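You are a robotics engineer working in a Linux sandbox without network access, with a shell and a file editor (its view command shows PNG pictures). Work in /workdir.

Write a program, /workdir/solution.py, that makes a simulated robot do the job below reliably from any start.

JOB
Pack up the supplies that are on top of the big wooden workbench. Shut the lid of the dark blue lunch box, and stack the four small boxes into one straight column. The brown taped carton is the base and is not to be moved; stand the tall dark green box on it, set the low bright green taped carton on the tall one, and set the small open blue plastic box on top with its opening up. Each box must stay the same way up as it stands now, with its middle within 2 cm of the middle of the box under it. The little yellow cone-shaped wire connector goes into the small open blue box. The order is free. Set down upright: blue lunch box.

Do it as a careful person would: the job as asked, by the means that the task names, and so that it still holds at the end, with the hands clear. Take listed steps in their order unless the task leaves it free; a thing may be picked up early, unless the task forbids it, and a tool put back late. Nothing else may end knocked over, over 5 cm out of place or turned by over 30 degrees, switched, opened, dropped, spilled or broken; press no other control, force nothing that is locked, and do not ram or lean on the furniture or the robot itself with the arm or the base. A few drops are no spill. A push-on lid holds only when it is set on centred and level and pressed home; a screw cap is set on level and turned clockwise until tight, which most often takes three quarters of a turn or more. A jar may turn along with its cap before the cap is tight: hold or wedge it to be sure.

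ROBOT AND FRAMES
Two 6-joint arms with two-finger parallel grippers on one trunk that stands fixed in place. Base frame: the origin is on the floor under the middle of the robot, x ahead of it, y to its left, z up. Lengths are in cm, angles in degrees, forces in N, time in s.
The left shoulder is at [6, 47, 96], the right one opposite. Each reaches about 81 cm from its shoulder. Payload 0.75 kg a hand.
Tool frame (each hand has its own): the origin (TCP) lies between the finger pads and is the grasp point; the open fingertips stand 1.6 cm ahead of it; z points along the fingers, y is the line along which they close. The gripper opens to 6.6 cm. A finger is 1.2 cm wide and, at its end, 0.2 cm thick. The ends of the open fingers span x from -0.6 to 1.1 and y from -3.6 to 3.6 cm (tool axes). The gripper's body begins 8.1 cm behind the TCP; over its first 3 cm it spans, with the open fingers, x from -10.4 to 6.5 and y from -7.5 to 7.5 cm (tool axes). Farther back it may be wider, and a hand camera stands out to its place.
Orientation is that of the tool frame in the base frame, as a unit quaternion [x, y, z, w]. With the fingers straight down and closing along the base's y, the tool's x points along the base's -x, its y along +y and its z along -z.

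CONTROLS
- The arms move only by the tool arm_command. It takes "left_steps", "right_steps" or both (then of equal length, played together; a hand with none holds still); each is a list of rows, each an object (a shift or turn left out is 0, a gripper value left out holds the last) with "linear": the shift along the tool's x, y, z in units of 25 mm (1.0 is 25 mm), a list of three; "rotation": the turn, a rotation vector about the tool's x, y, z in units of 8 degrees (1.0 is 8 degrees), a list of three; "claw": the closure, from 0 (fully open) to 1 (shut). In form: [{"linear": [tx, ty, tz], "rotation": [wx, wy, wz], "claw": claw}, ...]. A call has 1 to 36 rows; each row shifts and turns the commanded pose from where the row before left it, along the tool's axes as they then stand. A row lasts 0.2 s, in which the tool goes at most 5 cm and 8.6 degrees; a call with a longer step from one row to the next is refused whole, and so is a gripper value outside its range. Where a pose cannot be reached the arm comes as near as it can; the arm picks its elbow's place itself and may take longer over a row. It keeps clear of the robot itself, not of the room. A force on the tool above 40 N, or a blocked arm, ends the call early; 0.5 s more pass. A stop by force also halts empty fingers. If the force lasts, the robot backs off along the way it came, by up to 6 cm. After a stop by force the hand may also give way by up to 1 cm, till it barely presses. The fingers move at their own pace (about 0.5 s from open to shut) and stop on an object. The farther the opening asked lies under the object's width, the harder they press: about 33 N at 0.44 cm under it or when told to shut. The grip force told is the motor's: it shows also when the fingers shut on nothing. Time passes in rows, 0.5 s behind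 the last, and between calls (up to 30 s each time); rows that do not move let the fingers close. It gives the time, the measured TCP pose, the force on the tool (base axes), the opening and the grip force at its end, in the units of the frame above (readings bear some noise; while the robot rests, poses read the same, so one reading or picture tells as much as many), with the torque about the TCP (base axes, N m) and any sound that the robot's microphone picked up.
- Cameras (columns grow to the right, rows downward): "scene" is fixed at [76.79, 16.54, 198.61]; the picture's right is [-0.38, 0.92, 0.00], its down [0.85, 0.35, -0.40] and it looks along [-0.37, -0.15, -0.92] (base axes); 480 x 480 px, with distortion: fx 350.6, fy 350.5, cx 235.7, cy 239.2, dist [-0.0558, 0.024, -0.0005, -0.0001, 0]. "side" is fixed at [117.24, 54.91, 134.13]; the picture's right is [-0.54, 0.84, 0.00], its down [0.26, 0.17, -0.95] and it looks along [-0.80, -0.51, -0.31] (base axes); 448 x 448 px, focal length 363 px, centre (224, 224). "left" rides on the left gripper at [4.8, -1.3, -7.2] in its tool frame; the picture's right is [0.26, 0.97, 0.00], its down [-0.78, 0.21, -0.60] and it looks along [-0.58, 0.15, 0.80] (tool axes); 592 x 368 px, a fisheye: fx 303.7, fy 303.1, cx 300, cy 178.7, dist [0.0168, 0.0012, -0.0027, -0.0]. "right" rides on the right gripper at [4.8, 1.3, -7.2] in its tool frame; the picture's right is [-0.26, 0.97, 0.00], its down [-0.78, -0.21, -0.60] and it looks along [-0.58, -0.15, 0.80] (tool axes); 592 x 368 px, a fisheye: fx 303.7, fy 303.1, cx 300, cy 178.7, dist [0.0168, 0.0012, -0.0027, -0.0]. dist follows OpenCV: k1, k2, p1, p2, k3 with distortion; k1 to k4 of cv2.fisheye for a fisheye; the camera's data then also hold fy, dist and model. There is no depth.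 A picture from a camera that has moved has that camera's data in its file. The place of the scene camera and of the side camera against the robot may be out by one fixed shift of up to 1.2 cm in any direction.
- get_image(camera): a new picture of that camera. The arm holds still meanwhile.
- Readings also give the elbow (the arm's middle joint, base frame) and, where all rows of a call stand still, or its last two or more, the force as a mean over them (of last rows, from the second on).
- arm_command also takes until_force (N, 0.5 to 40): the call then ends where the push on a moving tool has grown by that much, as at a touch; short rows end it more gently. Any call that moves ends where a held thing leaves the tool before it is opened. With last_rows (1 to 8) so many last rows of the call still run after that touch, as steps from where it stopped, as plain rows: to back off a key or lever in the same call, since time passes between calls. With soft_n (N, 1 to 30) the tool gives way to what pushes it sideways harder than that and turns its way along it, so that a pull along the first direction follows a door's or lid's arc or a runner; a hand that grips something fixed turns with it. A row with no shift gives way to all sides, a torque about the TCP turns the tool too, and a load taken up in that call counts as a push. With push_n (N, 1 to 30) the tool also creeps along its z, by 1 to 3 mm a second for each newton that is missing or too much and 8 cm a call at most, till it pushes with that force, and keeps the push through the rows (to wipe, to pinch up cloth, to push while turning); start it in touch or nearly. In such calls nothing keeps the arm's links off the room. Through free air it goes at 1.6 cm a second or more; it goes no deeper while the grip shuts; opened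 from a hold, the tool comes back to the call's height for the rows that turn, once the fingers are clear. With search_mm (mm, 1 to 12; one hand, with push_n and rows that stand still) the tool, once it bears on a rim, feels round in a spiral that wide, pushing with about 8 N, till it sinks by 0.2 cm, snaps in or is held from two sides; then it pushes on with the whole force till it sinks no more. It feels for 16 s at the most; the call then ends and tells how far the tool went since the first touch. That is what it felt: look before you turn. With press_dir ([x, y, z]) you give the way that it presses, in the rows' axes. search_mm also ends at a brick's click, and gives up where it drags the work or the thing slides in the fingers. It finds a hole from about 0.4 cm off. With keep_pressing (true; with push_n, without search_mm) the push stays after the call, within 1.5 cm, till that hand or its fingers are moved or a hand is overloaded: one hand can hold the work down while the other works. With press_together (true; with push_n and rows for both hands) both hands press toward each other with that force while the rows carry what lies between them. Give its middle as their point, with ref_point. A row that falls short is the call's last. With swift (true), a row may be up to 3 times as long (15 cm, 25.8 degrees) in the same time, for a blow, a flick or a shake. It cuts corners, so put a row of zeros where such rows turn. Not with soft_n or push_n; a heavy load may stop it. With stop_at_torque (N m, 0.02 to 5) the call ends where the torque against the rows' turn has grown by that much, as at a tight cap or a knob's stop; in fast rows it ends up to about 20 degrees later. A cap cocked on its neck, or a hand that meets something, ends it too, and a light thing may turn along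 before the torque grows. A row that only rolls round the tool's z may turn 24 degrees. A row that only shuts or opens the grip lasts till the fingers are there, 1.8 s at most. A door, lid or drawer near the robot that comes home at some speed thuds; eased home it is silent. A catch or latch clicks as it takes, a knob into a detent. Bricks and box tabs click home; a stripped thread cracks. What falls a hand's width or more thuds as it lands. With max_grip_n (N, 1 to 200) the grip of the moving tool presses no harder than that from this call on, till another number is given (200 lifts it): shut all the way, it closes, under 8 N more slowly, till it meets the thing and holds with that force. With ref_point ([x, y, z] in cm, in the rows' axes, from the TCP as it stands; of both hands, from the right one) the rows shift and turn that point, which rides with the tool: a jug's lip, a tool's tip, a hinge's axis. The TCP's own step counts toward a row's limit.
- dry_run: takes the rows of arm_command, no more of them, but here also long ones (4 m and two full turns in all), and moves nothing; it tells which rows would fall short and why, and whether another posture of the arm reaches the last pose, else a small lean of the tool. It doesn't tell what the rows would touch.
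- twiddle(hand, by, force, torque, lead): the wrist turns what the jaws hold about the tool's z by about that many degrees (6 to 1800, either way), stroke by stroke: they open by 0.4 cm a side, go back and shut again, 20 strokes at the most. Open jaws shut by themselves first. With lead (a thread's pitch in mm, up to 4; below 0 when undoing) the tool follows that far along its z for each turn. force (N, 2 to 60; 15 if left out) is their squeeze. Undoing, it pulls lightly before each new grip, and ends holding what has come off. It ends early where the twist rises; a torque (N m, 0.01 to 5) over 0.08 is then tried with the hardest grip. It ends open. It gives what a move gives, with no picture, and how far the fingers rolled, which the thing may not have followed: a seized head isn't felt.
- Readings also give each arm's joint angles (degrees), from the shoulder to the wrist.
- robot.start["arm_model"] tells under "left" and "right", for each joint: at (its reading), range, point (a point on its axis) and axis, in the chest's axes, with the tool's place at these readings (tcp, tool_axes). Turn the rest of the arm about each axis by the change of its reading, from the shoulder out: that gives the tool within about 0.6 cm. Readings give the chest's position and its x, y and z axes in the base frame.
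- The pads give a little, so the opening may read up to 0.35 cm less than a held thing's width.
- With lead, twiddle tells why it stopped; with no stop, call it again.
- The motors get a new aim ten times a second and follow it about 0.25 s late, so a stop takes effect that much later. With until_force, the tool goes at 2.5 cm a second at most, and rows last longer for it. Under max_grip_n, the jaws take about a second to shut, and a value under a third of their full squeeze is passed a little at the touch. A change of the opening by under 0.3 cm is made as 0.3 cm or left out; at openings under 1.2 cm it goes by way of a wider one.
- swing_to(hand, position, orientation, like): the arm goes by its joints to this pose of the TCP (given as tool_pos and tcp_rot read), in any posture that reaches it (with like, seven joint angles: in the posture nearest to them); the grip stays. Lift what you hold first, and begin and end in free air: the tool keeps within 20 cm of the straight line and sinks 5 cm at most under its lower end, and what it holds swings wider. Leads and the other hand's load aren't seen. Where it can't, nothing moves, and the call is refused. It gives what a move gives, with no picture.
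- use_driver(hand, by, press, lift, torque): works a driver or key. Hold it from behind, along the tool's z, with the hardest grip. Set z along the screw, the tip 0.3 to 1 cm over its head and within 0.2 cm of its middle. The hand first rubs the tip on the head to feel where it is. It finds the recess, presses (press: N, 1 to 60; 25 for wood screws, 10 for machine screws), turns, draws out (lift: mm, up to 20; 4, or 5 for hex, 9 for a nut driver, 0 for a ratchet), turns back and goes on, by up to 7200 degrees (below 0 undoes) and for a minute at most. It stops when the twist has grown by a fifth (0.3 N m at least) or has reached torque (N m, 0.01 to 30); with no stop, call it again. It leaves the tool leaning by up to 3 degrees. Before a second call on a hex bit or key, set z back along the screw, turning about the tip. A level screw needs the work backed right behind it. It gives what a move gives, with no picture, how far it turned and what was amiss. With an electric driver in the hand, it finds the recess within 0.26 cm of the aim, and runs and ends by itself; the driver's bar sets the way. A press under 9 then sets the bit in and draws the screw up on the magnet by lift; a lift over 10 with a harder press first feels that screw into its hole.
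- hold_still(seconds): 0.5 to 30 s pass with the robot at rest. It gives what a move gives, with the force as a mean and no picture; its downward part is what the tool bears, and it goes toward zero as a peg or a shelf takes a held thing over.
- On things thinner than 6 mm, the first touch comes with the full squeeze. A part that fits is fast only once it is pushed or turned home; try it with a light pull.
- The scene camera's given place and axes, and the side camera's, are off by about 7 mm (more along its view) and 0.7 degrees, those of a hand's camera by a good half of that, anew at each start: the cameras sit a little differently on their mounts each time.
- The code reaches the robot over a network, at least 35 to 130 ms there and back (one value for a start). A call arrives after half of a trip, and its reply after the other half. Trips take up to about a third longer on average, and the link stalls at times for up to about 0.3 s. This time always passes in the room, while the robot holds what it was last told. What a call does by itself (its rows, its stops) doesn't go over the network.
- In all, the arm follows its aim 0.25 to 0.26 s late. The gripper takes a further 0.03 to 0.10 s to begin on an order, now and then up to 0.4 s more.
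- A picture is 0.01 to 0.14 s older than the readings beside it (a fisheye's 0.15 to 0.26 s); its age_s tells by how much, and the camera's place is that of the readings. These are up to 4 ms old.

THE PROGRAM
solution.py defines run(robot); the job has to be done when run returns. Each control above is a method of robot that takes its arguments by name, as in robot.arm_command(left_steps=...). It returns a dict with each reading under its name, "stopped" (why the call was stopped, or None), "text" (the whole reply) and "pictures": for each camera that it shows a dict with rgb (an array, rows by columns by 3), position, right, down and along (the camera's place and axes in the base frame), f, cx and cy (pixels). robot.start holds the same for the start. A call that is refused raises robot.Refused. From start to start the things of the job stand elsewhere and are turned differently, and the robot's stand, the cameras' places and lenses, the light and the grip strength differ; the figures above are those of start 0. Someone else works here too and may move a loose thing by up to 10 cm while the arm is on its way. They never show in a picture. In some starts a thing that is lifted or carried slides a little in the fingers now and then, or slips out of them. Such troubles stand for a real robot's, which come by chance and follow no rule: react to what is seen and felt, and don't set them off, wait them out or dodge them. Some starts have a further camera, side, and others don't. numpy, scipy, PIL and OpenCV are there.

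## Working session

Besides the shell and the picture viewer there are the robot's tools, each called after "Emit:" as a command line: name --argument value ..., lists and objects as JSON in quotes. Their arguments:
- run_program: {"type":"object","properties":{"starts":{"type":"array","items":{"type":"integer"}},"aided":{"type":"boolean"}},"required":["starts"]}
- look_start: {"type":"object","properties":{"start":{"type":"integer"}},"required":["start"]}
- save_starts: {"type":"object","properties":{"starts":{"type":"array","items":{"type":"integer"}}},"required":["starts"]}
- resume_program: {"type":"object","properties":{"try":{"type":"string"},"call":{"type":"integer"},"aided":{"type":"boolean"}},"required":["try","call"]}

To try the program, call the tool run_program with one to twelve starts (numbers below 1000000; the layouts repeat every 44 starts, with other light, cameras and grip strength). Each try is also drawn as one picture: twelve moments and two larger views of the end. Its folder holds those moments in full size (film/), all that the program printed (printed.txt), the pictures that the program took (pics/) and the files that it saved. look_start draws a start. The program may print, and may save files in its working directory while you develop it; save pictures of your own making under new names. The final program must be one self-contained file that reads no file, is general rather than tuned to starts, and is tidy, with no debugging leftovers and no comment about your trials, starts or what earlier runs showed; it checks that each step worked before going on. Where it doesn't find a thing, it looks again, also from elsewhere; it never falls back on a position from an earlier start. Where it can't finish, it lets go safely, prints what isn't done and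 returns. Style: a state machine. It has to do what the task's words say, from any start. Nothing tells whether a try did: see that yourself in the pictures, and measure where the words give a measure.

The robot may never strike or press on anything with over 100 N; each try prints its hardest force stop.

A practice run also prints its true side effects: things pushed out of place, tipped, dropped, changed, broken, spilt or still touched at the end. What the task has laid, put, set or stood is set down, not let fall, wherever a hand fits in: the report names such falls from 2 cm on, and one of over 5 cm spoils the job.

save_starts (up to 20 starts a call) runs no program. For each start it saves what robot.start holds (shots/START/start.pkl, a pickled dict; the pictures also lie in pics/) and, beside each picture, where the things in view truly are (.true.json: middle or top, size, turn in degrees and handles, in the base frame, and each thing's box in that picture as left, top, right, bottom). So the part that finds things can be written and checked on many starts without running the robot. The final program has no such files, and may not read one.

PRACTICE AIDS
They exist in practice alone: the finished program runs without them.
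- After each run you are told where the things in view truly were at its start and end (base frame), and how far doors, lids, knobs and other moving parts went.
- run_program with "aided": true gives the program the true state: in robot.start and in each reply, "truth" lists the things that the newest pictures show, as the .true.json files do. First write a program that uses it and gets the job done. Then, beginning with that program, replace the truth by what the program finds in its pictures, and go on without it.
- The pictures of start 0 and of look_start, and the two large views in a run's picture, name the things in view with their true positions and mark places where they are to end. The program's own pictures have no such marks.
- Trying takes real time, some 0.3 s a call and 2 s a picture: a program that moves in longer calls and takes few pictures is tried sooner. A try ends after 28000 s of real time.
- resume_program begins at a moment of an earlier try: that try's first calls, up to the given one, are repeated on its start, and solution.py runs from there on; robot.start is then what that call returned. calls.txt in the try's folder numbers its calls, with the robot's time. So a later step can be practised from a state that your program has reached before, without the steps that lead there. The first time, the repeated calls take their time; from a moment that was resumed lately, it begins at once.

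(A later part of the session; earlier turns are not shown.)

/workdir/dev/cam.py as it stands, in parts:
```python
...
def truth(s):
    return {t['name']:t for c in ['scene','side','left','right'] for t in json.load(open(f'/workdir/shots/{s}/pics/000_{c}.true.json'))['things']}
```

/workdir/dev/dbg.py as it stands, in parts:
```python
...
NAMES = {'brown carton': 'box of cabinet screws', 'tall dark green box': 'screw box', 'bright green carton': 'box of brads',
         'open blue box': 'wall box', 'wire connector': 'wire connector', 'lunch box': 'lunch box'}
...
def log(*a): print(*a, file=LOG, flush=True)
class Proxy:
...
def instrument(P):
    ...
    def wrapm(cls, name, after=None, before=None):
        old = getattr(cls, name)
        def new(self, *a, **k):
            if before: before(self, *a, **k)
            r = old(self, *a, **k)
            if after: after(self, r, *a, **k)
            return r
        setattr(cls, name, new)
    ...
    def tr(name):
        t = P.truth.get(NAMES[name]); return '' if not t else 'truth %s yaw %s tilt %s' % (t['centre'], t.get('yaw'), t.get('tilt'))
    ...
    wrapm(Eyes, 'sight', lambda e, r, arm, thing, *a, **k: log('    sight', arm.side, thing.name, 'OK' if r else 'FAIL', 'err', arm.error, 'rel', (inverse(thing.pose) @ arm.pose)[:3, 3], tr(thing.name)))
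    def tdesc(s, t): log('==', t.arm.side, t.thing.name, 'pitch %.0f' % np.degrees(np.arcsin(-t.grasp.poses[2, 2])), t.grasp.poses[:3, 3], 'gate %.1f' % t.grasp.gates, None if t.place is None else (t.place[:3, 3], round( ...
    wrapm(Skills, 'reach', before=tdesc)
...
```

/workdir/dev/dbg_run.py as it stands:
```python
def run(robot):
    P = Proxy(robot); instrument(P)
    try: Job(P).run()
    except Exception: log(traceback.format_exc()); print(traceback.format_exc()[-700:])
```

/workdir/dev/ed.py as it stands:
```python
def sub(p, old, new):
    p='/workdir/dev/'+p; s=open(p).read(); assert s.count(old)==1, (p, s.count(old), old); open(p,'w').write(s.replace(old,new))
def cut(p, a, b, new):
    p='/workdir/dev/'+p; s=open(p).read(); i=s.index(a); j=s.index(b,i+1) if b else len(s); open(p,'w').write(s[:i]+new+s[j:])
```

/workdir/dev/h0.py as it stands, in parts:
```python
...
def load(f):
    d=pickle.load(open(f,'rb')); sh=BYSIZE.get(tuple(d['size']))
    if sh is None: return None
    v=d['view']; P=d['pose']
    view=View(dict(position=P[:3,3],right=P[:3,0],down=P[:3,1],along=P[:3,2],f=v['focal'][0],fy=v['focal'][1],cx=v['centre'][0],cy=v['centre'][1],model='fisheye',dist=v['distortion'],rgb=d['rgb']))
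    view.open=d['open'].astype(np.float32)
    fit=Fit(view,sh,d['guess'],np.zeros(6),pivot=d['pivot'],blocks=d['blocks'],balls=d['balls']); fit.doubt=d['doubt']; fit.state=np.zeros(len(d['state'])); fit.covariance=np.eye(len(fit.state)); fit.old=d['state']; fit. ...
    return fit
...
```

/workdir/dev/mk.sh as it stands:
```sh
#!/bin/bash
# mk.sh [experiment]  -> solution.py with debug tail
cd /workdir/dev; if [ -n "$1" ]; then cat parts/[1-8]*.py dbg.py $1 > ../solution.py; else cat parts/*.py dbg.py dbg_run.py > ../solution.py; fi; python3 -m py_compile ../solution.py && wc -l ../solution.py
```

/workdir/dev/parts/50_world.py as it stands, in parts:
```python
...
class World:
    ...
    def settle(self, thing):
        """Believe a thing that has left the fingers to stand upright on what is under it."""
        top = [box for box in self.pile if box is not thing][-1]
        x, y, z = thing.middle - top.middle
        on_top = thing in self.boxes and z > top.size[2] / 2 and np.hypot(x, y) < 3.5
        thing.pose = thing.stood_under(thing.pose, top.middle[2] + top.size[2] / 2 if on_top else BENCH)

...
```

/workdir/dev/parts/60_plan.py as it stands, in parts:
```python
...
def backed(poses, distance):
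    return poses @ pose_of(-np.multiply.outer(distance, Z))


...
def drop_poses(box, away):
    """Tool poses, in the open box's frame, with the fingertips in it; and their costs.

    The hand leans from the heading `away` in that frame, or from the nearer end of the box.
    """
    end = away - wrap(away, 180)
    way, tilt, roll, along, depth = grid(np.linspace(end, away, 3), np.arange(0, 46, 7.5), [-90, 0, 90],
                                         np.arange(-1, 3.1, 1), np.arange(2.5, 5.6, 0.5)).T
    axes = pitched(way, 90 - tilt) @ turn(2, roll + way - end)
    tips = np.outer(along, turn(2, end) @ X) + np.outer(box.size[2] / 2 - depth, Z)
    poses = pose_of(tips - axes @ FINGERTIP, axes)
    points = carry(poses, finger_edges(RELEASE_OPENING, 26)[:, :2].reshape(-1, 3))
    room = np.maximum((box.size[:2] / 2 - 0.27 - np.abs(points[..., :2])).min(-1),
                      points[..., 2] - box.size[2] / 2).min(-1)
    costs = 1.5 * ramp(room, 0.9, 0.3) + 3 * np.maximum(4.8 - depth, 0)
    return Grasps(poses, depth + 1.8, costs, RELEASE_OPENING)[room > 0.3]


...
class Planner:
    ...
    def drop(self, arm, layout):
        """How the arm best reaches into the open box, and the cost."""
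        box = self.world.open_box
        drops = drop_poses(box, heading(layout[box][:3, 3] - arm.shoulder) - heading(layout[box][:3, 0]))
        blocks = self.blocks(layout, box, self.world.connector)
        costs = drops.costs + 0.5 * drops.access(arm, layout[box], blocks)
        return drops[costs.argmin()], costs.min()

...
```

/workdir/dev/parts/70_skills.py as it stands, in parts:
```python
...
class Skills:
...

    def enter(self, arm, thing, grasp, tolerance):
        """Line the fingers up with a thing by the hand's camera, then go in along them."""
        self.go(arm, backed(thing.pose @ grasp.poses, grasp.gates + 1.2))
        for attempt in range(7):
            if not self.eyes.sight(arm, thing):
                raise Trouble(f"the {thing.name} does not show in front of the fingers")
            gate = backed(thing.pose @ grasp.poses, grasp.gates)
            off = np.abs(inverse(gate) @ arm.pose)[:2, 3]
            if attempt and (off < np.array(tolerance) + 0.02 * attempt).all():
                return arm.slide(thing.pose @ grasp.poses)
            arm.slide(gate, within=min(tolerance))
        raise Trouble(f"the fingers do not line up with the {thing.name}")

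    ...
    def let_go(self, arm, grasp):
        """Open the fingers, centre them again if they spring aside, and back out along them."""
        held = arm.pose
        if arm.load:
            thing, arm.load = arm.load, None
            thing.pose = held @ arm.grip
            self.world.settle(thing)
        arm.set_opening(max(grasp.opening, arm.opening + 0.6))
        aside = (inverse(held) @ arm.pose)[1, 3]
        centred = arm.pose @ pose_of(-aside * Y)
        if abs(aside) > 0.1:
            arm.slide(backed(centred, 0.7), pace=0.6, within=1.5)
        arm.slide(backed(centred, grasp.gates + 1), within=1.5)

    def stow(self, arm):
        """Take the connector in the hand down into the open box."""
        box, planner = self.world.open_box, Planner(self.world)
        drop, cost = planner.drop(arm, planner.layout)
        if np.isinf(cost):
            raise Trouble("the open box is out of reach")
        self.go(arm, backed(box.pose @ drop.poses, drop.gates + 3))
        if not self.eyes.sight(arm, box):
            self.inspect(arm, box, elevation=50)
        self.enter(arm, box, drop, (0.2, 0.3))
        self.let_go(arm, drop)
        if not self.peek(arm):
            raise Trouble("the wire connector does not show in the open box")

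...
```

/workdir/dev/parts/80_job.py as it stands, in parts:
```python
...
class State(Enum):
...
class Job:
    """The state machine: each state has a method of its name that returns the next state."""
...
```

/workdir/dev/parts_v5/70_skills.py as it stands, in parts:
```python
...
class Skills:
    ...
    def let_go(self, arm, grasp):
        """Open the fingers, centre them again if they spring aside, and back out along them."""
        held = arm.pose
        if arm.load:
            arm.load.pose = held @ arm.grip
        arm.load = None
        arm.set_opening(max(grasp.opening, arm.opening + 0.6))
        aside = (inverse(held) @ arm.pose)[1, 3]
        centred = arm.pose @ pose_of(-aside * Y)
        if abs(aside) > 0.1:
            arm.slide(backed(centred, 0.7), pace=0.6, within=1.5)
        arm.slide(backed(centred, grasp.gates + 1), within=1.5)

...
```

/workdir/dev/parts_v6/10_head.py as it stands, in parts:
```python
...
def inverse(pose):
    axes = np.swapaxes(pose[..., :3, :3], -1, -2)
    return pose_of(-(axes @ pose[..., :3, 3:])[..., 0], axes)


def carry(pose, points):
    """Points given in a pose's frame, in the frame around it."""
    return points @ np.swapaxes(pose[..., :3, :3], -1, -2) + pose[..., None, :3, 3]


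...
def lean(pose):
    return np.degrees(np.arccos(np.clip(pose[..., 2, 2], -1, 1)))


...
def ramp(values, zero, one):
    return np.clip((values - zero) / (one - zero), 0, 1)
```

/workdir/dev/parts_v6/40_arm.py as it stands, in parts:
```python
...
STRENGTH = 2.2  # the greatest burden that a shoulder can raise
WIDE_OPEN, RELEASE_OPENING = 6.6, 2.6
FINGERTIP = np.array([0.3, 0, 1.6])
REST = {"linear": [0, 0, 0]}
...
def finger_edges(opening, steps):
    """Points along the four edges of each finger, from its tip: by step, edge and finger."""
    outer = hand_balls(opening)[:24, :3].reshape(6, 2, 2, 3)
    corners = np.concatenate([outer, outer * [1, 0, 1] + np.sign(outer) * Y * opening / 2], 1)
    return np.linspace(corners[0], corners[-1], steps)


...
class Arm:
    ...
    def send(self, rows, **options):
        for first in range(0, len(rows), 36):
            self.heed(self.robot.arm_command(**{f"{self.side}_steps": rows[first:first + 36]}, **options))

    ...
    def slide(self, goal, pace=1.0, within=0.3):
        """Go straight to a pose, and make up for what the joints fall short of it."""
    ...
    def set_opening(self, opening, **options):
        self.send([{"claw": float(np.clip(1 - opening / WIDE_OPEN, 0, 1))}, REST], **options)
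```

```bash
cd /workdir/dev; python3 - <<'E'
from ed import *
sub('dbg.py','''    def tdesc(s, t)''','''    wrapm(Eyes, 'sight', lambda e, r, arm, thing: arm.load and log('    == held rel', (arm.pose @ arm.grip)[:3, 3] - thing.middle, 'true', P.truth.get(NAMES[arm.load.name]) and np.array(P.truth[NAMES[arm.load.name]]['centre']) - P.truth[NAMES[thing.name]]['centre']))
    wrapm(Skills, 'enter', before=lambda s, arm, thing, g, tol: arm.load and log('    == drop', 'tips', carry(g.poses, FINGERTIP[None])[0], 'tilt %.1f' % (180 - lean(g.poses)), 'gate', g.gates))
    def tdesc(s, t)''')
E
cat > x10.py <<'E'
def run(robot):
    P = Proxy(robot); instrument(P)
    old = Job.stow
    def stow(j):
        try: old(j)
        except Trouble: pass
        return State.DONE
    Job.stow = stow
    try: Job(P).run()
    except Exception: log(traceback.format_exc()); print(traceback.format_exc()[-700:])
E
./mk.sh x10.py
```

```text
2297 ../solution.py
```

Emit:
run_program --starts '[143]' --aided true

```text
start 143: the program ran to its end; ended at 188 s after 101 calls; force stops 0; side effects: none; picture: runs/044_start143/film.png
truly, at the start (base frame, cm): lunch box lid middle [47.8, -34.0, 101.0], turned to 105.0 degrees (shut 0.0, open 105.0); screw box middle [55.2, -10.0, 97.5], turned 0.0 degrees; box of cabinet screws middle [57.9, 9.9, 93.0], turned 53.0 degrees; box of brads middle [64.0, 23.2, 92.0], turned 0.0 degrees; wall box middle [58.0, 52.9, 93.5], turned 0.0 degrees; wire connector middle [53.6, 26.4, 91.2], turned -80.0 degrees; lunch box middle [59.0, -34.0, 92.1], turned 90.0 degrees
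truly, at the end (base frame, cm): lunch box lid middle [59.1, -34.0, 96.7], turned to -0.0 degrees (shut 0.0, open 105.0); screw box middle [55.2, -10.0, 97.5], turned 0.0 degrees; box of cabinet screws middle [57.9, 9.9, 93.0], turned 53.0 degrees; box of brads middle [64.0, 23.2, 92.0], turned 0.0 degrees; wall box middle [58.0, 53.1, 93.5], turned -1.0 degrees; wire connector middle [58.7, 53.0, 91.6], turned 129.0 degrees
truly, parts that move: lunch box lid turns from 0 (shut) to 105 (open) degrees: 105 at the start, -0 to 105 on the way, -0 at the end; hanging cleat second screw slides from 0 (shut) to 18 (open) mm: 0 at the start, 0 to 0 on the way, 0 at the end
```

```bash
cd /workdir; cp dev/final_v1.py solution.py; sed -n '/== left wire/,$p' runs/044*/log.txt | grep -v "follow miss\|crept" | cut -c1-220
```

```text
== left wire connector pitch 90 [-0.3  0.   0.8] gate 5.0 None None
  #43 t87 l 2 [ 30.73  51.43 122.59] q [-10 -26  84   0 100   0] F [1 1 1] w 6.61 0.0   
  #44 t93 l 25 [ 51.9   38.1  102.34] q [ -5  14  89  43  72 -90] F [2 0 5] w 6.61 0.0   
  #45 pic left
    fit [2.6  6.61 2.8 ] #45 f1.00 s1.00 o0.90 x1.7 pose [0. 0. 0.] yaw0.0 lean0.0 cam [ 0.14 -0.33 -0.06  0.14  0.22 -0.29]
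    fit [2.4 1.5 2.4] #45 f0.88 s1.00 o1.00 x1.4 pose [53.95 23.82 91.2 ] yaw61.4 lean0.0 cam [ 0.53  0.98 -0.43  1.25 -0.52  0.45]
    sight left wire connector OK err [ 0.09  0.05 -0.11  2.74 -0.11 -0.08 -0.08 -3.19  0.32] rel [ 9.27  7.57 10.94] truth [53.6, 26.4, 91.2] yaw -80.0 tilt 0
  #46 t96 l 2 [ 51.88  38.1  102.24] q [ -5  14  89  43  72 -90] F [2 1 4] w 3.99 0.0   
  #47 t99 l 14 [53.14 28.93 98.63] q [ 16  29  63  12  87 -94] F [-20   6  -5] w 3.99 0.2   
  #48 t100 l swing_to [53.26 28.32 98.46] q [ 18  31  61  10  88 -95] F [-18   6  -6] w 3.99 0.1   
  #49 t101 l swing_to [53.4  25.95 98.01] q [ 23  34  54   3  91 -96] F [-21   9  -6] w 3.99 0.1   
  #50 t102 l 2 [53.45 25.93 98.06] q [ 23  35  54   2  91 -96] F [-20   9  -6] w 3.99 0.1   
  #51 pic left
    fit [2.4 1.5 2.4] #51 f0.91 s1.00 o0.85 x0.7 pose [53.95 23.82 91.2 ] yaw61.4 lean0.0 cam [-0.03 -0.14 -0.4  -0.42 -0.17 -0.11]
    sight left wire connector OK err [ 0.09  0.23 -0.08  2.42 -0.65  0.02 -0.24 -3.15  0.11] rel [-0.4  -0.08  6.79] truth [53.6, 26.4, 91.2] yaw -80.0 tilt 0
  #52 t106 l 6 [53.6  26.17 97.17] q [ 23  35  55   2  90 -96] F [ 2 -1  6] w 3.99 0.0   
  #53 t107 l swing_to [53.54 26.08 97.05] q [ 23  35  55   2  90 -96] F [17 -7  0] w 3.99 0.1   
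  #54 t108 l swing_to [53.43 25.94 97.16] q [ 23  35  55   2  90 -95] F [ 25 -11   3] w 3.99 0.0   
  #55 t109 l 2 [53.41 25.94 97.17] q [ 23  35  55   2  90 -95] F [24 -9  3] w 3.99 0.1   
  #56 pic left
    fit [2.4 1.5 2.4] #56 f0.92 s1.00 o0.83 x0.3 pose [53.95 23.82 91.2 ] yaw61.4 lean0.0 cam [-0.01 -0.05 -0.07  0.1  -0.09  0.01]
    sight left wire connector OK err [ 0.06  0.27 -0.08  2.55 -0.72 -0.03 -0.28 -3.2   0.07] rel [-0.44 -0.02  5.82] truth [53.6, 26.4, 91.2] yaw -80.0 tilt 0
  #57 t114 l 12 [53.39 25.98 91.9 ] q [ 23  36  63   3  81 -96] F [-9  3  1] w 3.99 0.1   
  #58 t118 l 2 [53.41 26.01 91.84] q [ 23  36  63   3  81 -96] F [-13   5   0] w 1.37 8.8 {'max_grip_n': 10}  
  #59 t120 l 11 [53.42 26.15 94.48] q [ 23  35  60   3  86 -96] F [ 0 -1 -7] w 1.37 8.7   
===== STOW cpu 17
  #60 t122 l 5 [53.43 26.11 94.44] q [ 23  35  60   3  85 -96] F [12 -5  1] w 1.37 8.3   
  #61 t123 l swing_to [53.46 26.2  94.45] q [ 23  35  60   3  85 -94] F [16 -7 -1] w 1.37 8.9   
  #62 t124 l swing_to [53.63 26.68 94.56] q [ 22  35  60   3  85 -90] F [21 -8  1] w 1.37 8.7   
  #63 t125 l swing_to [53.71 26.78 94.55] q [ 22  35  60   2  85 -86] F [23 -9  2] w 1.37 8.7   
  #64 t126 l swing_to [53.85 27.17 94.57] q [ 22  35  61   2  85 -82] F [ 8 -4 -4] w 1.37 8.6   
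  #65 t127 l swing_to [53.96 27.45 94.64] q [ 21  34  61   2  84 -78] F [ 23 -10   3] w 1.37 8.9   
  #66 t128 l swing_to [54.06 27.72 94.62] q [ 21  34  61   2  84 -74] F [ 23 -10   2] w 1.37 8.6   
  #67 t128 l swing_to [54.2  28.02 94.63] q [ 21  34  61   2  84 -70] F [22 -9  1] w 1.37 8.5   
  #68 t129 l swing_to [54.32 28.4  94.57] q [ 20  34  62   3  84 -66] F [15 -6 -1] w 1.37 8.3   
  #69 t130 l swing_to [54.38 28.6  94.58] q [ 20  34  62   2  84 -62] F [18 -7  1] w 1.37 8.9   
  #70 t131 l swing_to [54.56 28.95 94.63] q [ 19  34  62   2  83 -58] F [ 24 -10   2] w 1.37 8.2   
  #71 t139 l 36 [57.06 39.54 95.25] q [ 8 29 69  2 76 78] F [22 -4  2] w 1.37 7.3   
  #72 t142 l 13 [ 57.11  41.14 103.73] q [ 6 28 55  1 90 96] F [-2  0 -8] w 1.37 8.9   
  #73 t143 l swing_to [ 57.4   42.62 103.57] q [ 4 28 55  2 90 94] F [-20   1  -8] w 1.37 8.4   
  #74 t144 l swing_to [ 57.73  45.83 103.47] q [ 0 29 54  2 90 90] F [-22   0  -9] w 1.37 8.5   
  #75 t145 l swing_to [ 57.79  49.13 103.45] q [-3 29 54  3 91 86] F [-17  -2  -7] w 1.37 8.2   
  #76 t146 l swing_to [ 57.75  52.36 103.54] q [-7 29 53  3 91 83] F [-18  -2  -7] w 1.37 8.0   
  #77 t147 l 2 [ 57.75  52.4  103.52] q [-7 29 53  3 91 83] F [-1  0  2] w 1.37 8.2   
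  #78 pic left
    fit [9.5 5.7 7. ] #78 f0.91 s0.76 o0.75 x1.4 pose [58.13 50.09 93.5 ] yaw-0.1 lean0.0 cam [ 0.23 -0.66  0.19 -0.98  0.2  -0.52]
    sight left open blue box OK err [-0.24  0.16 -0.04  1.58 -0.34  0.06  0.03 -3.24  0.21] rel [-0.26 -0.63 10.09] truth [58.0, 52.9, 93.5] yaw 0.0 tilt 0
    == held rel [-0.27 -0.96  9.61] true [-0.1 -1.   9.5]
    == drop tips [ 1.   0.  -1.5] tilt 7.5 gate 6.8
  #79 t150 l swing_to [ 57.77  52.44 103.49] q [-7 30 53  3 91 83] F [6 0 2] w 1.37 8.2   
  #80 t151 l swing_to [ 57.7   52.45 103.06] q [-7 29 54  3 90 83] F [26  4  7] w 1.37 7.9   
  #81 t151 l swing_to [ 57.68  52.41 102.59] q [-7 29 56  2 88 84] F [25  4  6] w 1.37 8.2   
  #82 t153 l 6 [ 57.73  53.04 101.42] q [-8 29 58  2 86 83] F [4 0 7] w 1.37 8.0   
  #83 pic left
    fit [9.5 5.7 7. ] #83 f0.95 s0.71 o0.73 x0.2 pose [58.12 50.09 93.5 ] yaw-0.1 lean0.0 cam [ 0.03 -0.01 -0.    0.02  0.04 -0.01]
    sight left open blue box OK err [-0.26  0.17 -0.05  1.61 -0.3   0.05  0.08 -3.23  0.21] rel [-0.27  0.01  8.  ] truth [58.0, 52.9, 93.5] yaw 0.0 tilt 0
    == held rel [-0.27 -0.31  7.5 ] true [-0.1 -0.3  7.4]
  #84 t157 l 6 [ 57.81  53.32 100.08] q [-8 29 60  2 84 82] F [6 1 6] w 1.37 8.8   
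  #85 t159 l 7 [ 57.93  53.07 100.42] q [-8 29 60  2 84 83] F [ 6  2 -3] w 1.37 8.5   
  #86 t161 l 6 [ 57.83  53.29 100.37] q [-8 29 60  2 84 82] F [-14  -2  -6] w 1.37 8.6   
  #87 pic left
    fit [9.5 5.7 7. ] #87 f0.95 s0.69 o0.72 x0.2 pose [58.13 50.1  93.5 ] yaw-0.1 lean0.0 cam [-0.03 -0.01 -0.    0.02  0.08 -0.03]
    sight left open blue box OK err [-0.27  0.17 -0.04  1.63 -0.24  0.07  0.08 -3.24  0.22] rel [-0.18  0.23  6.96] truth [58.0, 52.9, 93.5] yaw 0.0 tilt 0
    == held rel [-0.18 -0.09  6.46] true [-0.1 -0.1  6.3]
  #88 t166 l 12 [58.86 53.49 93.8 ] q [-8 32 67  2 74 82] F [2 0 5] w 1.37 7.7   
  #89 t168 l 6 [58.69 53.49 93.16] q [-8 32 68  2 73 82] F [15  3  2] w 1.37 8.5   
  #90 t169 l 6 [58.69 53.36 93.3 ] q [-8 32 68  2 73 83] F [ 3  1 -8] w 1.37 8.7   
  #91 t170 l 2 [58.82 53.28 93.7 ] q [-8 32 68  2 73 83] F [15  2 -1] w 2.55 0.0   
  #92 t172 l 6 [58.61 53.47 94.43] q [-8 31 68  2 73 82] F [14  1 -3] w 2.55 0.1   
  #93 t175 l 12 [ 57.52  53.32 101.39] q [-8 27 60  2 84 83] F [ 2  0 -7] w 2.55 0.0   
  #94 t177 l 2 [ 57.53  53.31 101.54] q [-8 27 60  2 84 83] F [12  1  0] w 6.54 0.1   
  #95 t178 l swing_to [ 57.55  53.3  101.59] q [-8 27 60  2 84 83] F [25  4  6] w 6.54 0.0   
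  #96 t179 l swing_to [ 57.23  53.34 102.07] q [-8 26 61  2 84 75] F [23  3  5] w 6.54 0.0   
  #97 t180 l swing_to [ 57.03  53.33 102.36] q [-8 26 62  2 84 70] F [23  2  4] w 6.54 0.0   
  #98 t184 l 18 [ 53.21  53.47 106.18] q [-9 14 72  3 81 -5] F [19  2  7] w 6.54 0.0   
  #99 pic left
    fit [9.5 5.7 7. ] #99 f0.92 s1.00 o0.87 x1.2 pose [58.12 50.11 93.5 ] yaw-0.7 lean0.0 cam [-0.13 -0.09  0.13  0.12  0.59  0.55]
    sight left open blue box OK err [-0.25  0.21 -0.06  1.96  0.31 -0.47  0.14 -3.43  0.41] rel [-4.91  0.31 12.87] truth [58.0, 53.1, 93.5] yaw -1.0 tilt 0
  #100 pic left
    == holds True count 44 ray [ 11.24   1.75 -18.99] truth [58.7, 53.0, 91.6] yaw 129.0 tilt 0 truth [58.0, 53.1, 93.5] yaw -1.0 tilt 0
  #101 t188 l 13 [ 31.18  51.53 122.  ] q [-10 -25  85   0 100   0] F [10  2  8] w 6.54 0.0   
```

```bash
cd /workdir; cat > solution.py <<'E'
def run(robot):
    R = {"linear": [0, 0, 0]}
    def show(tag, o):
        t = [(t['name'][:4], t['centre'], t.get('yaw'), t.get('tilt')) for t in robot.get_image(camera='left').get('truth', []) if t['name'] in ('wall box', 'wire connector')]
        print(tag, o['left_tool_pos'], o['left_gripper_width'], o['left_finger_force'], o['stopped'], t)
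    show('start', robot.start); robot.get_image(camera='side')
    for w in (2.2, 1.8, 1.4, 0.0):
        o = robot.arm_command(left_steps=[{"claw": 1 - w / 6.6}, R, R, R]); show('close', o)
E
```

```text
(no output)
```

Emit:
resume_program --try "runs/038_start143" --call 87 --aided true

```text
start 143: the program ran to its end; ended at 170 s after 10 calls; force stops 0; side effects: wall box was dropped, not set down; picture: runs/045_start143/film.png
truly, at the start (base frame, cm): lunch box lid middle [47.8, -34.0, 101.0], turned to 105.0 degrees (shut 0.0, open 105.0); screw box middle [55.2, -10.0, 97.5], turned 0.0 degrees; box of cabinet screws middle [57.9, 9.9, 93.0], turned 53.0 degrees; box of brads middle [64.0, 23.2, 92.0], turned 0.0 degrees; wall box middle [58.0, 52.9, 93.5], turned 0.0 degrees; wire connector middle [53.6, 26.4, 91.2], turned -80.0 degrees; lunch box middle [59.0, -34.0, 92.1], turned 90.0 degrees
truly, at the end (base frame, cm): lunch box lid middle [59.1, -34.0, 96.7], turned to -0.0 degrees (shut 0.0, open 105.0); screw box middle [55.2, -10.0, 97.5], turned 0.0 degrees; box of cabinet screws middle [57.9, 9.9, 93.0], turned 53.0 degrees; box of brads middle [64.0, 23.2, 92.0], turned 0.0 degrees; wall box middle [56.2, 52.9, 93.5], turned -6.0 degrees; wire connector middle [58.4, 53.1, 91.0], turned -124.0 degrees; drywall patch middle [87.0, 22.0, 90.6], turned -85.0 degrees
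truly, parts that move: lunch box lid turns from 0 (shut) to 105 (open) degrees: 105 at the start, -0 to 105 on the way, -0 at the end
start [57.18, 53.49, 100.13] 2.58 0.0 None [('wall', [56.3, 53.1, 100.8], 0.0, 0), ('wire', [57.0, 53.3, 98.9], 123.0, 0)]
close [57.24, 53.5, 100.5] 2.28 0.0 None [('wall', [56.2, 52.9, 93.5], -6.0, 0), ('wire', [58.4, 53.1, 91.0], -124.0, 97)]
close [57.29, 53.54, 100.6] 1.79 0.1 None [('wall', [56.2, 52.9, 93.5], -6.0, 0), ('wire', [58.4, 53.1, 91.0], -124.0, 97)]
close [57.28, 53.59, 100.65] 1.37 0.0 None [('wall', [56.2, 52.9, 93.5], -6.0, 0), ('wire', [58.4, 53.1, 91.0], -124.0, 97)]
close [57.22, 53.61, 100.71] 0.0 10.8 None [('wall', [56.2, 52.9, 93.5], -6.0, 0), ('wire', [58.4, 53.1, 91.0], -124.0, 97)]
```

```bash
cd /workdir; cp dev/final_v1.py solution.py; ls runs/045*/pics
```

```text
112_left.json
112_left.png
113_side.json
113_side.png
115_left.json
115_left.png
118_left.json
118_left.png
120_left.json
120_left.png
122_left.json
122_left.png
```

```bash
cd /workdir/dev; python3 - <<'E'
from ed import *
sub('parts/60_plan.py','np.arange(-1, 3.1, 1), np.arange(2.5, 5.6, 0.5)).T','np.arange(-1, 3.1, 0.5), np.arange(2.6, 4.7, 0.5)).T')
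sub('parts/60_plan.py','finger_edges(RELEASE_OPENING, 26)[:, :2]','finger_edges(RELEASE_OPENING + 0.5, 26)[:, :2]')
sub('parts/60_plan.py','3 * np.maximum(4.8 - depth, 0)','3 * (depth.max() - depth)')
sub('parts/70_skills.py','''    def enter(self, arm, thing, grasp, tolerance):''','''    def enter(self, arm, thing, grasp, tolerance, within=0.3):''')
sub('parts/70_skills.py','''                return arm.slide(thing.pose @ grasp.poses)
''','''                return arm.slide(thing.pose @ grasp.poses, within=within)
''')
sub('parts/70_skills.py','''        self.enter(arm, box, drop, (0.2, 0.3))
        self.let_go(arm, drop)
''','''        self.enter(arm, box, drop, (0.2, 0.3), within=0.6)
        arm.load = None
        arm.set_opening(max(drop.opening, arm.opening + 0.6))
        arm.set_opening(SLIM_OPENING)  # lest the box stick on the fingers' outsides
        arm.slide(backed(arm.pose, drop.gates + 1), within=1.5)
''')
sub('parts/40_arm.py','WIDE_OPEN, RELEASE_OPENING = 6.6, 2.6','WIDE_OPEN, RELEASE_OPENING, SLIM_OPENING = 6.6, 2.6, 1.7')
sub('dbg.py','''    def tdesc(s, t)''','''    def enter_after(s, r, arm, thing, *a, **k):
        if arm.load:
            P.get_image(camera=arm.side); log('    == in: believed', (arm.pose @ arm.grip)[:3, 3] - thing.middle, 'tips', carry(inverse(thing.pose) @ arm.pose, FINGERTIP[None])[0], tr('wire connector'), tr(thing.name))
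    wrapm(Skills, 'enter', enter_after)
    def tdesc(s, t)''')
sub('dbg.py','lambda s, arm, thing, g, tol:','lambda s, arm, thing, g, tol, **k:')
E
cat c3.py | head -60
```

```text
from vis import *
np.set_printoptions(linewidth=200,suppress=True,precision=2)
NAMES={'base':'box of cabinet screws','tall_box':'screw box','low_box':'box of brads','open_box':'wall box','connector':'wire connector'}
def mkworld(s):
    class R: start=pickle.load(open(f'/workdir/shots/{s}/start.pkl','rb'))
    w=World(R); T=truth(s)
    for k,n in NAMES.items(): getattr(w,k).pose=tp(T[n])
    pv=T['lunch box lid']['pivot']; w.lunch_box.pose=pose_of((pv[0]+7.1,pv[1],92.15))
    for a in w.arms: a.joints=a.aim=a.home.copy()
    w.front=min(t.corners()[:,0].min() for t in w.standing())-.5
    return w
def desc(t):
    g=t.grasp; P=g.poses; q=t.arm.joints_at(t.start@P); s='%s%s p%2.0f u%.1f q%.0f'%(t.thing.name.split()[0][0].upper(),t.arm.side[0],np.degrees(np.arcsin(-P[2,2])),-P[0,3],q[2])
    if t.place is not None: s+='>%.0f'%t.arm.joints_at(t.place@P)[2]+('' if t.support else '@%s%+.0f'%(t.place[:2,3].round().astype(int),heading(t.place[:3,0])))
    return s
def simulate(w):
    out=[]
    try:
        for k in range(10):
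            if len(w.column)==4: break
            p=Planner(w); t=p.next_transfer()
            if t.thing is w.connector:
                d,c=p.drop(t.arm,p.layout); out.append(desc(t)[:6]+' tip%.1f c%.1f'%(carry(d.poses,FINGERTIP[None])[0,2]+3.2,t.cost)); w.stowed=True
            elif t.press is not None:
                g=t.grasp.poses; out.append('PULL press%.1f yaw%.0f c%.1f '%(t.press,heading(g[:3,2]),t.cost)+desc(t)); d=(t.place-t.start)[:3,3]
                t.thing.pose=t.place if t.press else shifted(t.start,d*.6)@pose_of(axes=turn(2,-30*np.sign(d@t.start[:3,1])))
            else: out.append(desc(t)+(' c%.1f'%t.cost if t.support else '')); t.thing.pose=t.place
    except Trouble as e: out.append('!!! '+str(e))
    if not w.stowed: out.append('NOT STOWED')
    return ' | '.join(out)
if __name__=='__main__':
  for s in (range(int(sys.argv[1]),int(sys.argv[2])) if len(sys.argv)==3 else map(int,sys.argv[1].split(','))):
    w=mkworld(s); t0=time.time(); lc=min(lid_arc(w,a)[1] for a in w.arms); w.set_lid(0)
    print('%2d'%s,'L%.1f'%lc,simulate(w),'%.0fs'%(time.time()-t0),flush=True)
```

```bash
cd /workdir/dev; python3 - <<'E'
from ed import *
sub('parts/40_arm.py','''        self.send([{"claw": float(np.clip(1 - opening / WIDE_OPEN, 0, 1))}, REST], **options)
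''','''        self.send([{"claw": float(np.clip(1 - opening / WIDE_OPEN, 0, 1))}, REST], **options)

    def release(self, opening):
        self.load = None
        self.set_opening(max(opening, self.opening + 0.6))
''')
sub('parts/70_skills.py','''        arm.load = None
        arm.set_opening(max(drop.opening, arm.opening + 0.6))
''','''        arm.release(drop.opening)
''')
sub('parts/70_skills.py','''            thing, arm.load = arm.load, None
            thing.pose = held @ arm.grip
            self.world.settle(thing)
        arm.set_opening(max(grasp.opening, arm.opening + 0.6))
''','''            arm.load.pose = held @ arm.grip
            self.world.settle(arm.load)
        arm.release(grasp.opening)
''')
E
(python3 c3.py 0 22 > p1.txt 2>&1 &) ; timeout 560 python3 c3.py 22 44 > p2.txt 2>&1; sleep 5; cat p1.txt p2.txt | cut -c1-230
```

```text
 0 L0.1 Wl p70 tip2.1 c4.6 | Tr p12 u1.1 q115>68 c0.2 | Bl p32 u0.0 q57>63@[50  0]+0 | Br p28 u3.6 q71>51 c3.6 | Ol p24 u0.0 q116>92@[47  9]-90 | Or p12 u3.9 q70>57 c1.4 8s
 1 L0.1 Tr p12 u0.0 q58>79 c1.3 | Bl p28 u2.4 q120>61 c3.0 | Wl p40 tip2.1 c5.0 | Ol p24 u1.3 q120>63 c0.3 15s
 2 L0.1 Wl p40 tip2.1 c6.8 | Tr p16 u0.0 q90>64 c0.4 | Bl p32 u0.0 q81>61 c1.6 | Ol p24 u1.3 q107>62 c0.1 2s
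 3 L0.1 Wl p90 tip2.1 c3.8 | Tr p12 u0.0 q81>71 c0.0 | Bl p28 u3.6 q82>51 c4.0 | Ol p12 u3.9 q126>57 c1.4 1s
 4 L0.1 Wl p40 tip3.1 c9.9 | Tr p16 u1.1 q66>98 c0.5 | Bl p32 u0.0 q60>64@[51  6]+15 | Br p28 u0.0 q54>78 c1.4 | Ol p28 u0.0 q94>65@[51  6]+15 | Or p24 u1.3 q60>75 c0.1 23s
 5 L0.3 Ol p40 u0.0 q90>99@[57 45]+45 | Wl p70 tip2.1 c4.2 | PULL press2.8 yaw-60 c6.9 Bl p30 u2.0 q54>63@[69 16]+0 | PULL press0.0 yaw-22 c1.8 Bl p55 u3.7 q50>63@[69 23]+0 | Tr p12 u3.4 q68>63 c3.5 | Bl p32 u0.0 q71>59 c1.9 | Ol 
 6 L0.2 Wl p70 tip2.1 c4.4 | Tr p20 u0.0 q125>73 c0.0 | Br p28 u1.2 q48>56 c2.1 | Ol p28 u0.0 q111>78@[47  0]-90 | Or p24 u1.3 q82>61 c0.4 7s
 7 L0.1 Wl p70 tip2.1 c4.4 | Tr p12 u0.0 q93>67 c0.1 | Bl p28 u3.6 q112>46 c5.3 | Ol p12 u3.9 q130>53 c1.8 4s
 8 L0.1 Ol p50 u0.0 q85>111@[52 39]-45 | Wl p60 tip2.1 c4.4 | Tr p16 u0.0 q106>67 c0.3 | Bl p28 u1.2 q92>57 c1.9 | Ol p12 u1.3 q128>62 c0.5 19s
 9 L0.1 Ol p24 u0.0 q98>122@[53 39]-45 | Wl p70 tip2.1 c4.0 | Tr p12 u2.2 q90>64 c1.7 | Bl p28 u3.6 q107>43 c8.1 | Ol p12 u3.9 q129>50 c2.1 12s
10 L0.3 Ol p40 u0.0 q83>97@[62 45]-30 | Wl p90 tip2.1 c4.7 | Tr p12 u3.4 q94>64 c2.5 | Bl p28 u3.6 q94>47 c4.5 | Ol p12 u3.9 q115>54 c1.6 7s
11 L0.3 Wl p90 tip2.1 c3.5 | Tr p12 u1.1 q88>56@[56 -6]-15 | Tl p12 u1.1 q51>66 c2.1 | Bl p32 u2.4 q93>62 c3.2 | Ol p24 u1.3 q124>63 c0.3 13s
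12 L0.3 Wl p80 tip2.1 c4.9 | Tr p12 u2.2 q58>65 c2.5 | Bl p28 u3.6 q106>46 c5.6 | Ol p12 u3.9 q119>53 c1.8 1s
13 L0.1 Wl p90 tip2.1 c3.6 | Tr p12 u2.2 q79>64 c1.5 | Bl p32 u2.4 q88>53 c4.2 | Ol p12 u1.3 q119>59 c0.6 4s
14 L0.1 Wl p60 tip2.1 c4.4 | Tr p12 u2.2 q79>66 c0.7 | Bl p32 u0.0 q100>88@[46  6]-90 | Br p28 u3.6 q74>46 c4.8 | Ol p28 u0.0 q121>89@[46  6]-90 | Or p12 u3.9 q80>53 c1.8 8s
15 L0.2 Wl p40 tip2.1 c4.3 | Tr p28 u0.0 q86>67 c0.0 | Bl p32 u0.0 q66>89@[46  6]-90 | Br p28 u1.2 q69>59 c1.4 | Ol p40 u0.0 q127>65@[46 -3]-90 | Or p16 u1.3 q90>59 c0.5 13s
16 L0.2 Wl p40 tip2.1 c4.4 | Tr p12 u2.2 q119>66 c0.8 | Bl p28 u1.2 q54>56@[56  6]+15 | Br p28 u3.6 q56>42 c8.7 | Ol p24 u1.3 q127>57@[56  6]+15 | Or p12 u3.9 q64>50 c2.2 8s
17 L0.2 Tr p12 u0.0 q99>65 c0.1 | Bl p60 u2.4 q82>59@[49  3]-90 | Wl p70 tip2.1 c4.4 | Br p28 u1.2 q67>52 c2.1 | Ol p24 u0.0 q114>62@[52  0]+0 | Or p12 u2.6 q71>62 c0.7 16s
18 L0.1 Wl p80 tip2.1 c4.1 | Tl p12 u0.0 q74>65 c0.1 | Bl p80 u2.4 q53>104@[49 42]-45 | Bl p28 u0.0 q128>57 c1.7 | Ol p16 u1.3 q130>62 c0.4 5s
19 L0.2 Wl p60 tip3.6 c10.8 | Tr p12 u1.1 q116>66 c0.2 | Bl p32 u0.0 q83>73@[48  0]-90 | Br p28 u2.4 q79>48 c3.1 | Ol p28 u0.0 q90>74@[48  0]-90 | Or p12 u3.9 q86>60 c1.2 24s
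20 L0.1 Wl p40 tip2.1 c5.7 | Bl p60 u1.2 q47>86@[57 24]+0 | Tr p12 u0.0 q69>67 c0.1 | Bl p28 u0.0 q106>58 c1.8 | Ol p16 u1.3 q121>62 c0.3 19s
21 L0.2 Wl p50 tip2.1 c18.9 | Tr p20 u0.0 q83>75 c0.0 | Br p28 u1.2 q57>59 c1.5 | Ol p24 u0.0 q113>61@[52  0]+0 | Or p16 u1.3 q66>60 c0.4 21s
22 L0.2 Wl p40 tip2.1 c4.9 | Tr p12 u2.2 q69>66 c1.5 | Bl p32 u0.0 q90>59@[54 12]+30 | Br p28 u3.6 q50>47 c4.8 | Ol p24 u0.0 q108>69@[54  9]+15 | Or p12 u3.9 q55>54 c1.8 6s
23 L0.2 Ol p40 u0.0 q64>65@[51 18]+45 | Wl p90 tip2.6 c5.2 | Tr p12 u1.1 q113>66 c0.5 | Bl p40 u0.0 q70>65@[51  3]+0 | Br p28 u3.6 q57>48 c3.9 | Or p12 u3.9 q54>55 c1.8 18s
24 L0.2 Wl p90 tip2.1 c3.4 | Tr p24 u0.0 q80>66 c0.0 | Bl p28 u3.6 q108>68 c7.2 | Ol p32 u0.0 q133>61 c0.8 28s
25 L0.2 Wl p70 tip2.1 c4.0 | Tr p12 u1.1 q64>66 c0.9 | Bl p32 u0.0 q108>62 c1.7 | Ol p32 u1.3 q138>58 c1.0 3s
26 L0.1 Wl p80 tip2.1 c4.1 | Tr p12 u2.2 q76>67 c1.1 | Bl p32 u0.0 q75>65@[52 12]+30 | Br p28 u3.6 q56>44 c6.6 | Ol p12 u3.9 q124>48 c3.4 4s
27 L0.1 Tr p12 u0.0 q102>86 c0.0 | Bl p28 u0.0 q98>58 c1.9 | Wl p40 tip2.1 c4.3 | Ol p20 u1.3 q136>61 c1.0 3s
28 L0.1 Wl p90 tip2.1 c3.3 | Bl p60 u-2.4 q41>74@[54 18]+0 | Tr p12 u0.0 q108>67 c0.2 | Bl p28 u0.0 q102>58 c1.7 | Ol p20 u1.3 q129>62 c0.4 20s
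29 L0.2 Wl p70 tip2.1 c4.0 | Tr p12 u1.1 q55>67@[51  0]+0 | Bl p70 u-3.6 q53>88@[51 30]+0 | Tl p12 u0.0 q65>80 c0.2 | Bl p32 u0.0 q124>61 c1.3 | Ol p36 u1.3 q134>64 c0.9 38s
30 L0.2 Wl p90 tip2.1 c3.2 | Tr p20 u1.1 q66>69@[50  0]+90 | Tl p12 u1.1 q73>67 c0.3 | Bl p28 u3.6 q113>50 c3.7 | Ol p50 u0.0 q124>73@[48  6]-90 | Ol p12 u3.9 q95>56 c1.4 8s
31 L0.2 Wl p70 tip2.1 c4.0 | Tr p12 u0.0 q112>62 c0.1 | Bl p32 u0.0 q70>62@[52  6]+15 | Br p28 u1.2 q56>59 c1.9 | Ol p28 u0.0 q120>73@[52  9]+15 | Or p16 u2.6 q54>63 c0.7 10s
32 L0.2 Wl p80 tip2.1 c4.1 | Tr p16 u0.0 q90>61 c0.3 | Bl p36 u0.0 q112>66@[50  6]+15 | Br p28 u0.0 q58>61 c1.6 | Ol p28 u0.0 q114>68@[50  6]+15 | Or p24 u1.3 q64>62 c0.2 10s
33 L0.1 Tr p12 u0.0 q89>65 c0.4 | Bl p32 u2.4 q94>54@[52  9]+30 | Wl p40 tip2.1 c4.8 | Br p28 u1.2 q58>52 c2.1 | Ol p12 u3.9 q133>51 c2.6 5s
34 L0.2 Wl p90 tip2.1 c4.1 | Tr p16 u1.1 q85>64@[52  0]+90 | Tl p12 u2.2 q68>66 c1.4 | Bl p28 u3.6 q108>41 c10.3 | Ol p12 u3.9 q129>49 c2.4 5s
35 L0.2 Ol p50 u0.0 q74>70@[49 18]+45 | Tr p12 u0.0 q79>68 c0.3 | Br p28 u1.2 q58>50 c2.2 | Wl p50 tip2.1 c5.2 | Or p12 u2.6 q54>61 c1.0 22s
36 L0.1 Wl p90 tip2.1 c4.7 | PULL press0.0 yaw-30 c2.4 Bl p40 u3.3 q85>95@[60 16]+0 | Tr p12 u0.0 q72>67 c0.4 | Bl p28 u1.2 q95>49 c3.1 | Ol p12 u2.6 q121>60 c0.8 18s
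37 L0.2 Wl p60 tip4.1 c11.2 | Tr p12 u1.1 q84>65 c0.7 | Bl p32 u1.2 q76>50@[57  6]+15 | Br p28 u3.6 q52>46 c5.4 | Ol p24 u1.3 q97>54@[57  6]+15 | Or p12 u3.9 q61>53 c1.8 11s
38 L0.2 Wl p90 tip2.1 c5.5 | Tl p12 u1.1 q51>61 c1.7 | Bl p28 u0.0 q105>60 c1.6 | Ol p24 u1.3 q106>62 c0.3 1s
39 L0.2 Wl p70 tip2.1 c4.1 | Tr p12 u0.0 q86>87 c0.0 | Bl p28 u1.2 q53>59@[50  3]+15 | Br p32 u0.0 q66>59 c1.2 | Ol p32 u0.0 q126>66@[50  6]+15 | Or p24 u1.3 q64>64 c0.1 14s
40 L0.2 Wl p90 tip2.1 c3.7 | Tr p24 u0.0 q75>64 c0.0 | Bl p32 u1.2 q69>52@[55  0]+0 | Br p28 u1.2 q55>50 c2.0 | Ol p24 u0.0 q115>57@[55  6]+15 | Or p12 u2.6 q61>61 c0.8 7s
41 L0.3 Tr p12 u1.1 q53>53@[57  0]+0 | Ol p28 u0.0 q115>116@[57 39]+15 | Wl p40 tip2.1 c5.3 | PULL press0.0 yaw-22 c5.4 Bl p65 u4.0 q44>58@[68 24]+0 | PULL press0.0 yaw0 c1.9 Bl p65 u3.9 q54>47@[71 27]-30 | Ol p28 u0.0 q116>104@[5
42 L0.2 Wl p60 tip2.1 c4.6 | Tr p12 u1.1 q68>68@[50  0]+0 | Tl p12 u0.0 q66>67 c0.3 | Bl p28 u1.2 q111>54 c1.9 | Ol p20 u2.6 q136>58 c1.1 4s
43 L0.1 Wl p70 tip2.1 c4.4 | Tr p12 u1.1 q53>72 c2.0 | Bl p28 u1.2 q88>54 c2.0 | Ol p12 u1.3 q124>59 c0.6 2s
```

```bash
cd /workdir/dev; python3 - <<'E'
from ed import *
sub('parts/60_plan.py','''    costs = 1.5 * ramp(room, 0.9, 0.3) + 3 * (depth.max() - depth)
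''','''    fall = depth.max() - depth
    costs = 1.5 * ramp(room, 0.9, 0.3) + 2 * fall + 3 * fall ** 2
''')
E
(python3 c3.py 4,19,21 > p1.txt 2>&1 &) ; timeout 560 python3 c3.py 37,23,2,20 > p2.txt 2>&1; sleep 15; cat p1.txt p2.txt | cut -c1-260
```

```text
 4 L0.1 Wl p40 tip3.1 c11.9 | Tr p16 u1.1 q66>98 c0.5 | Bl p32 u0.0 q60>64@[51  6]+15 | Br p28 u0.0 q54>78 c1.4 | Ol p28 u0.0 q94>65@[51  6]+15 | Or p24 u1.3 q60>75 c0.1 23s
19 L0.2 Wl p60 tip3.6 c16.0 | Tr p12 u1.1 q116>66 c0.2 | Bl p32 u0.0 q83>73@[48  0]-90 | Br p28 u2.4 q79>48 c3.1 | Ol p28 u0.0 q90>74@[48  0]-90 | Or p12 u3.9 q86>60 c1.2 21s
37 L0.2 Wl p60 tip4.1 c21.2 | Tr p12 u1.1 q84>65 c0.7 | Bl p32 u1.2 q76>50@[57  6]+15 | Br p28 u3.6 q52>46 c5.4 | Ol p24 u1.3 q97>54@[57  6]+15 | Or p12 u3.9 q61>53 c1.8 9s
23 L0.2 Ol p40 u0.0 q64>65@[51 18]+45 | Wl p90 tip2.6 c5.5 | Tr p12 u1.1 q113>66 c0.5 | Bl p40 u0.0 q70>65@[51  3]+0 | Br p28 u3.6 q57>48 c3.9 | Or p12 u3.9 q54>55 c1.8 18s
 2 L0.1 Wl p40 tip2.1 c6.8 | Tr p16 u0.0 q90>64 c0.4 | Bl p32 u0.0 q81>61 c1.6 | Ol p24 u1.3 q107>62 c0.1 2s
20 L0.1 Wl p40 tip2.1 c5.7 | Bl p60 u1.2 q47>86@[57 24]+0 | Tr p12 u0.0 q69>67 c0.1 | Bl p28 u0.0 q106>58 c1.8 | Ol p16 u1.3 q121>62 c0.3 17s
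```

```bash
cd /workdir/dev; ./mk.sh x10.py
```

```text
2307 ../solution.py
```

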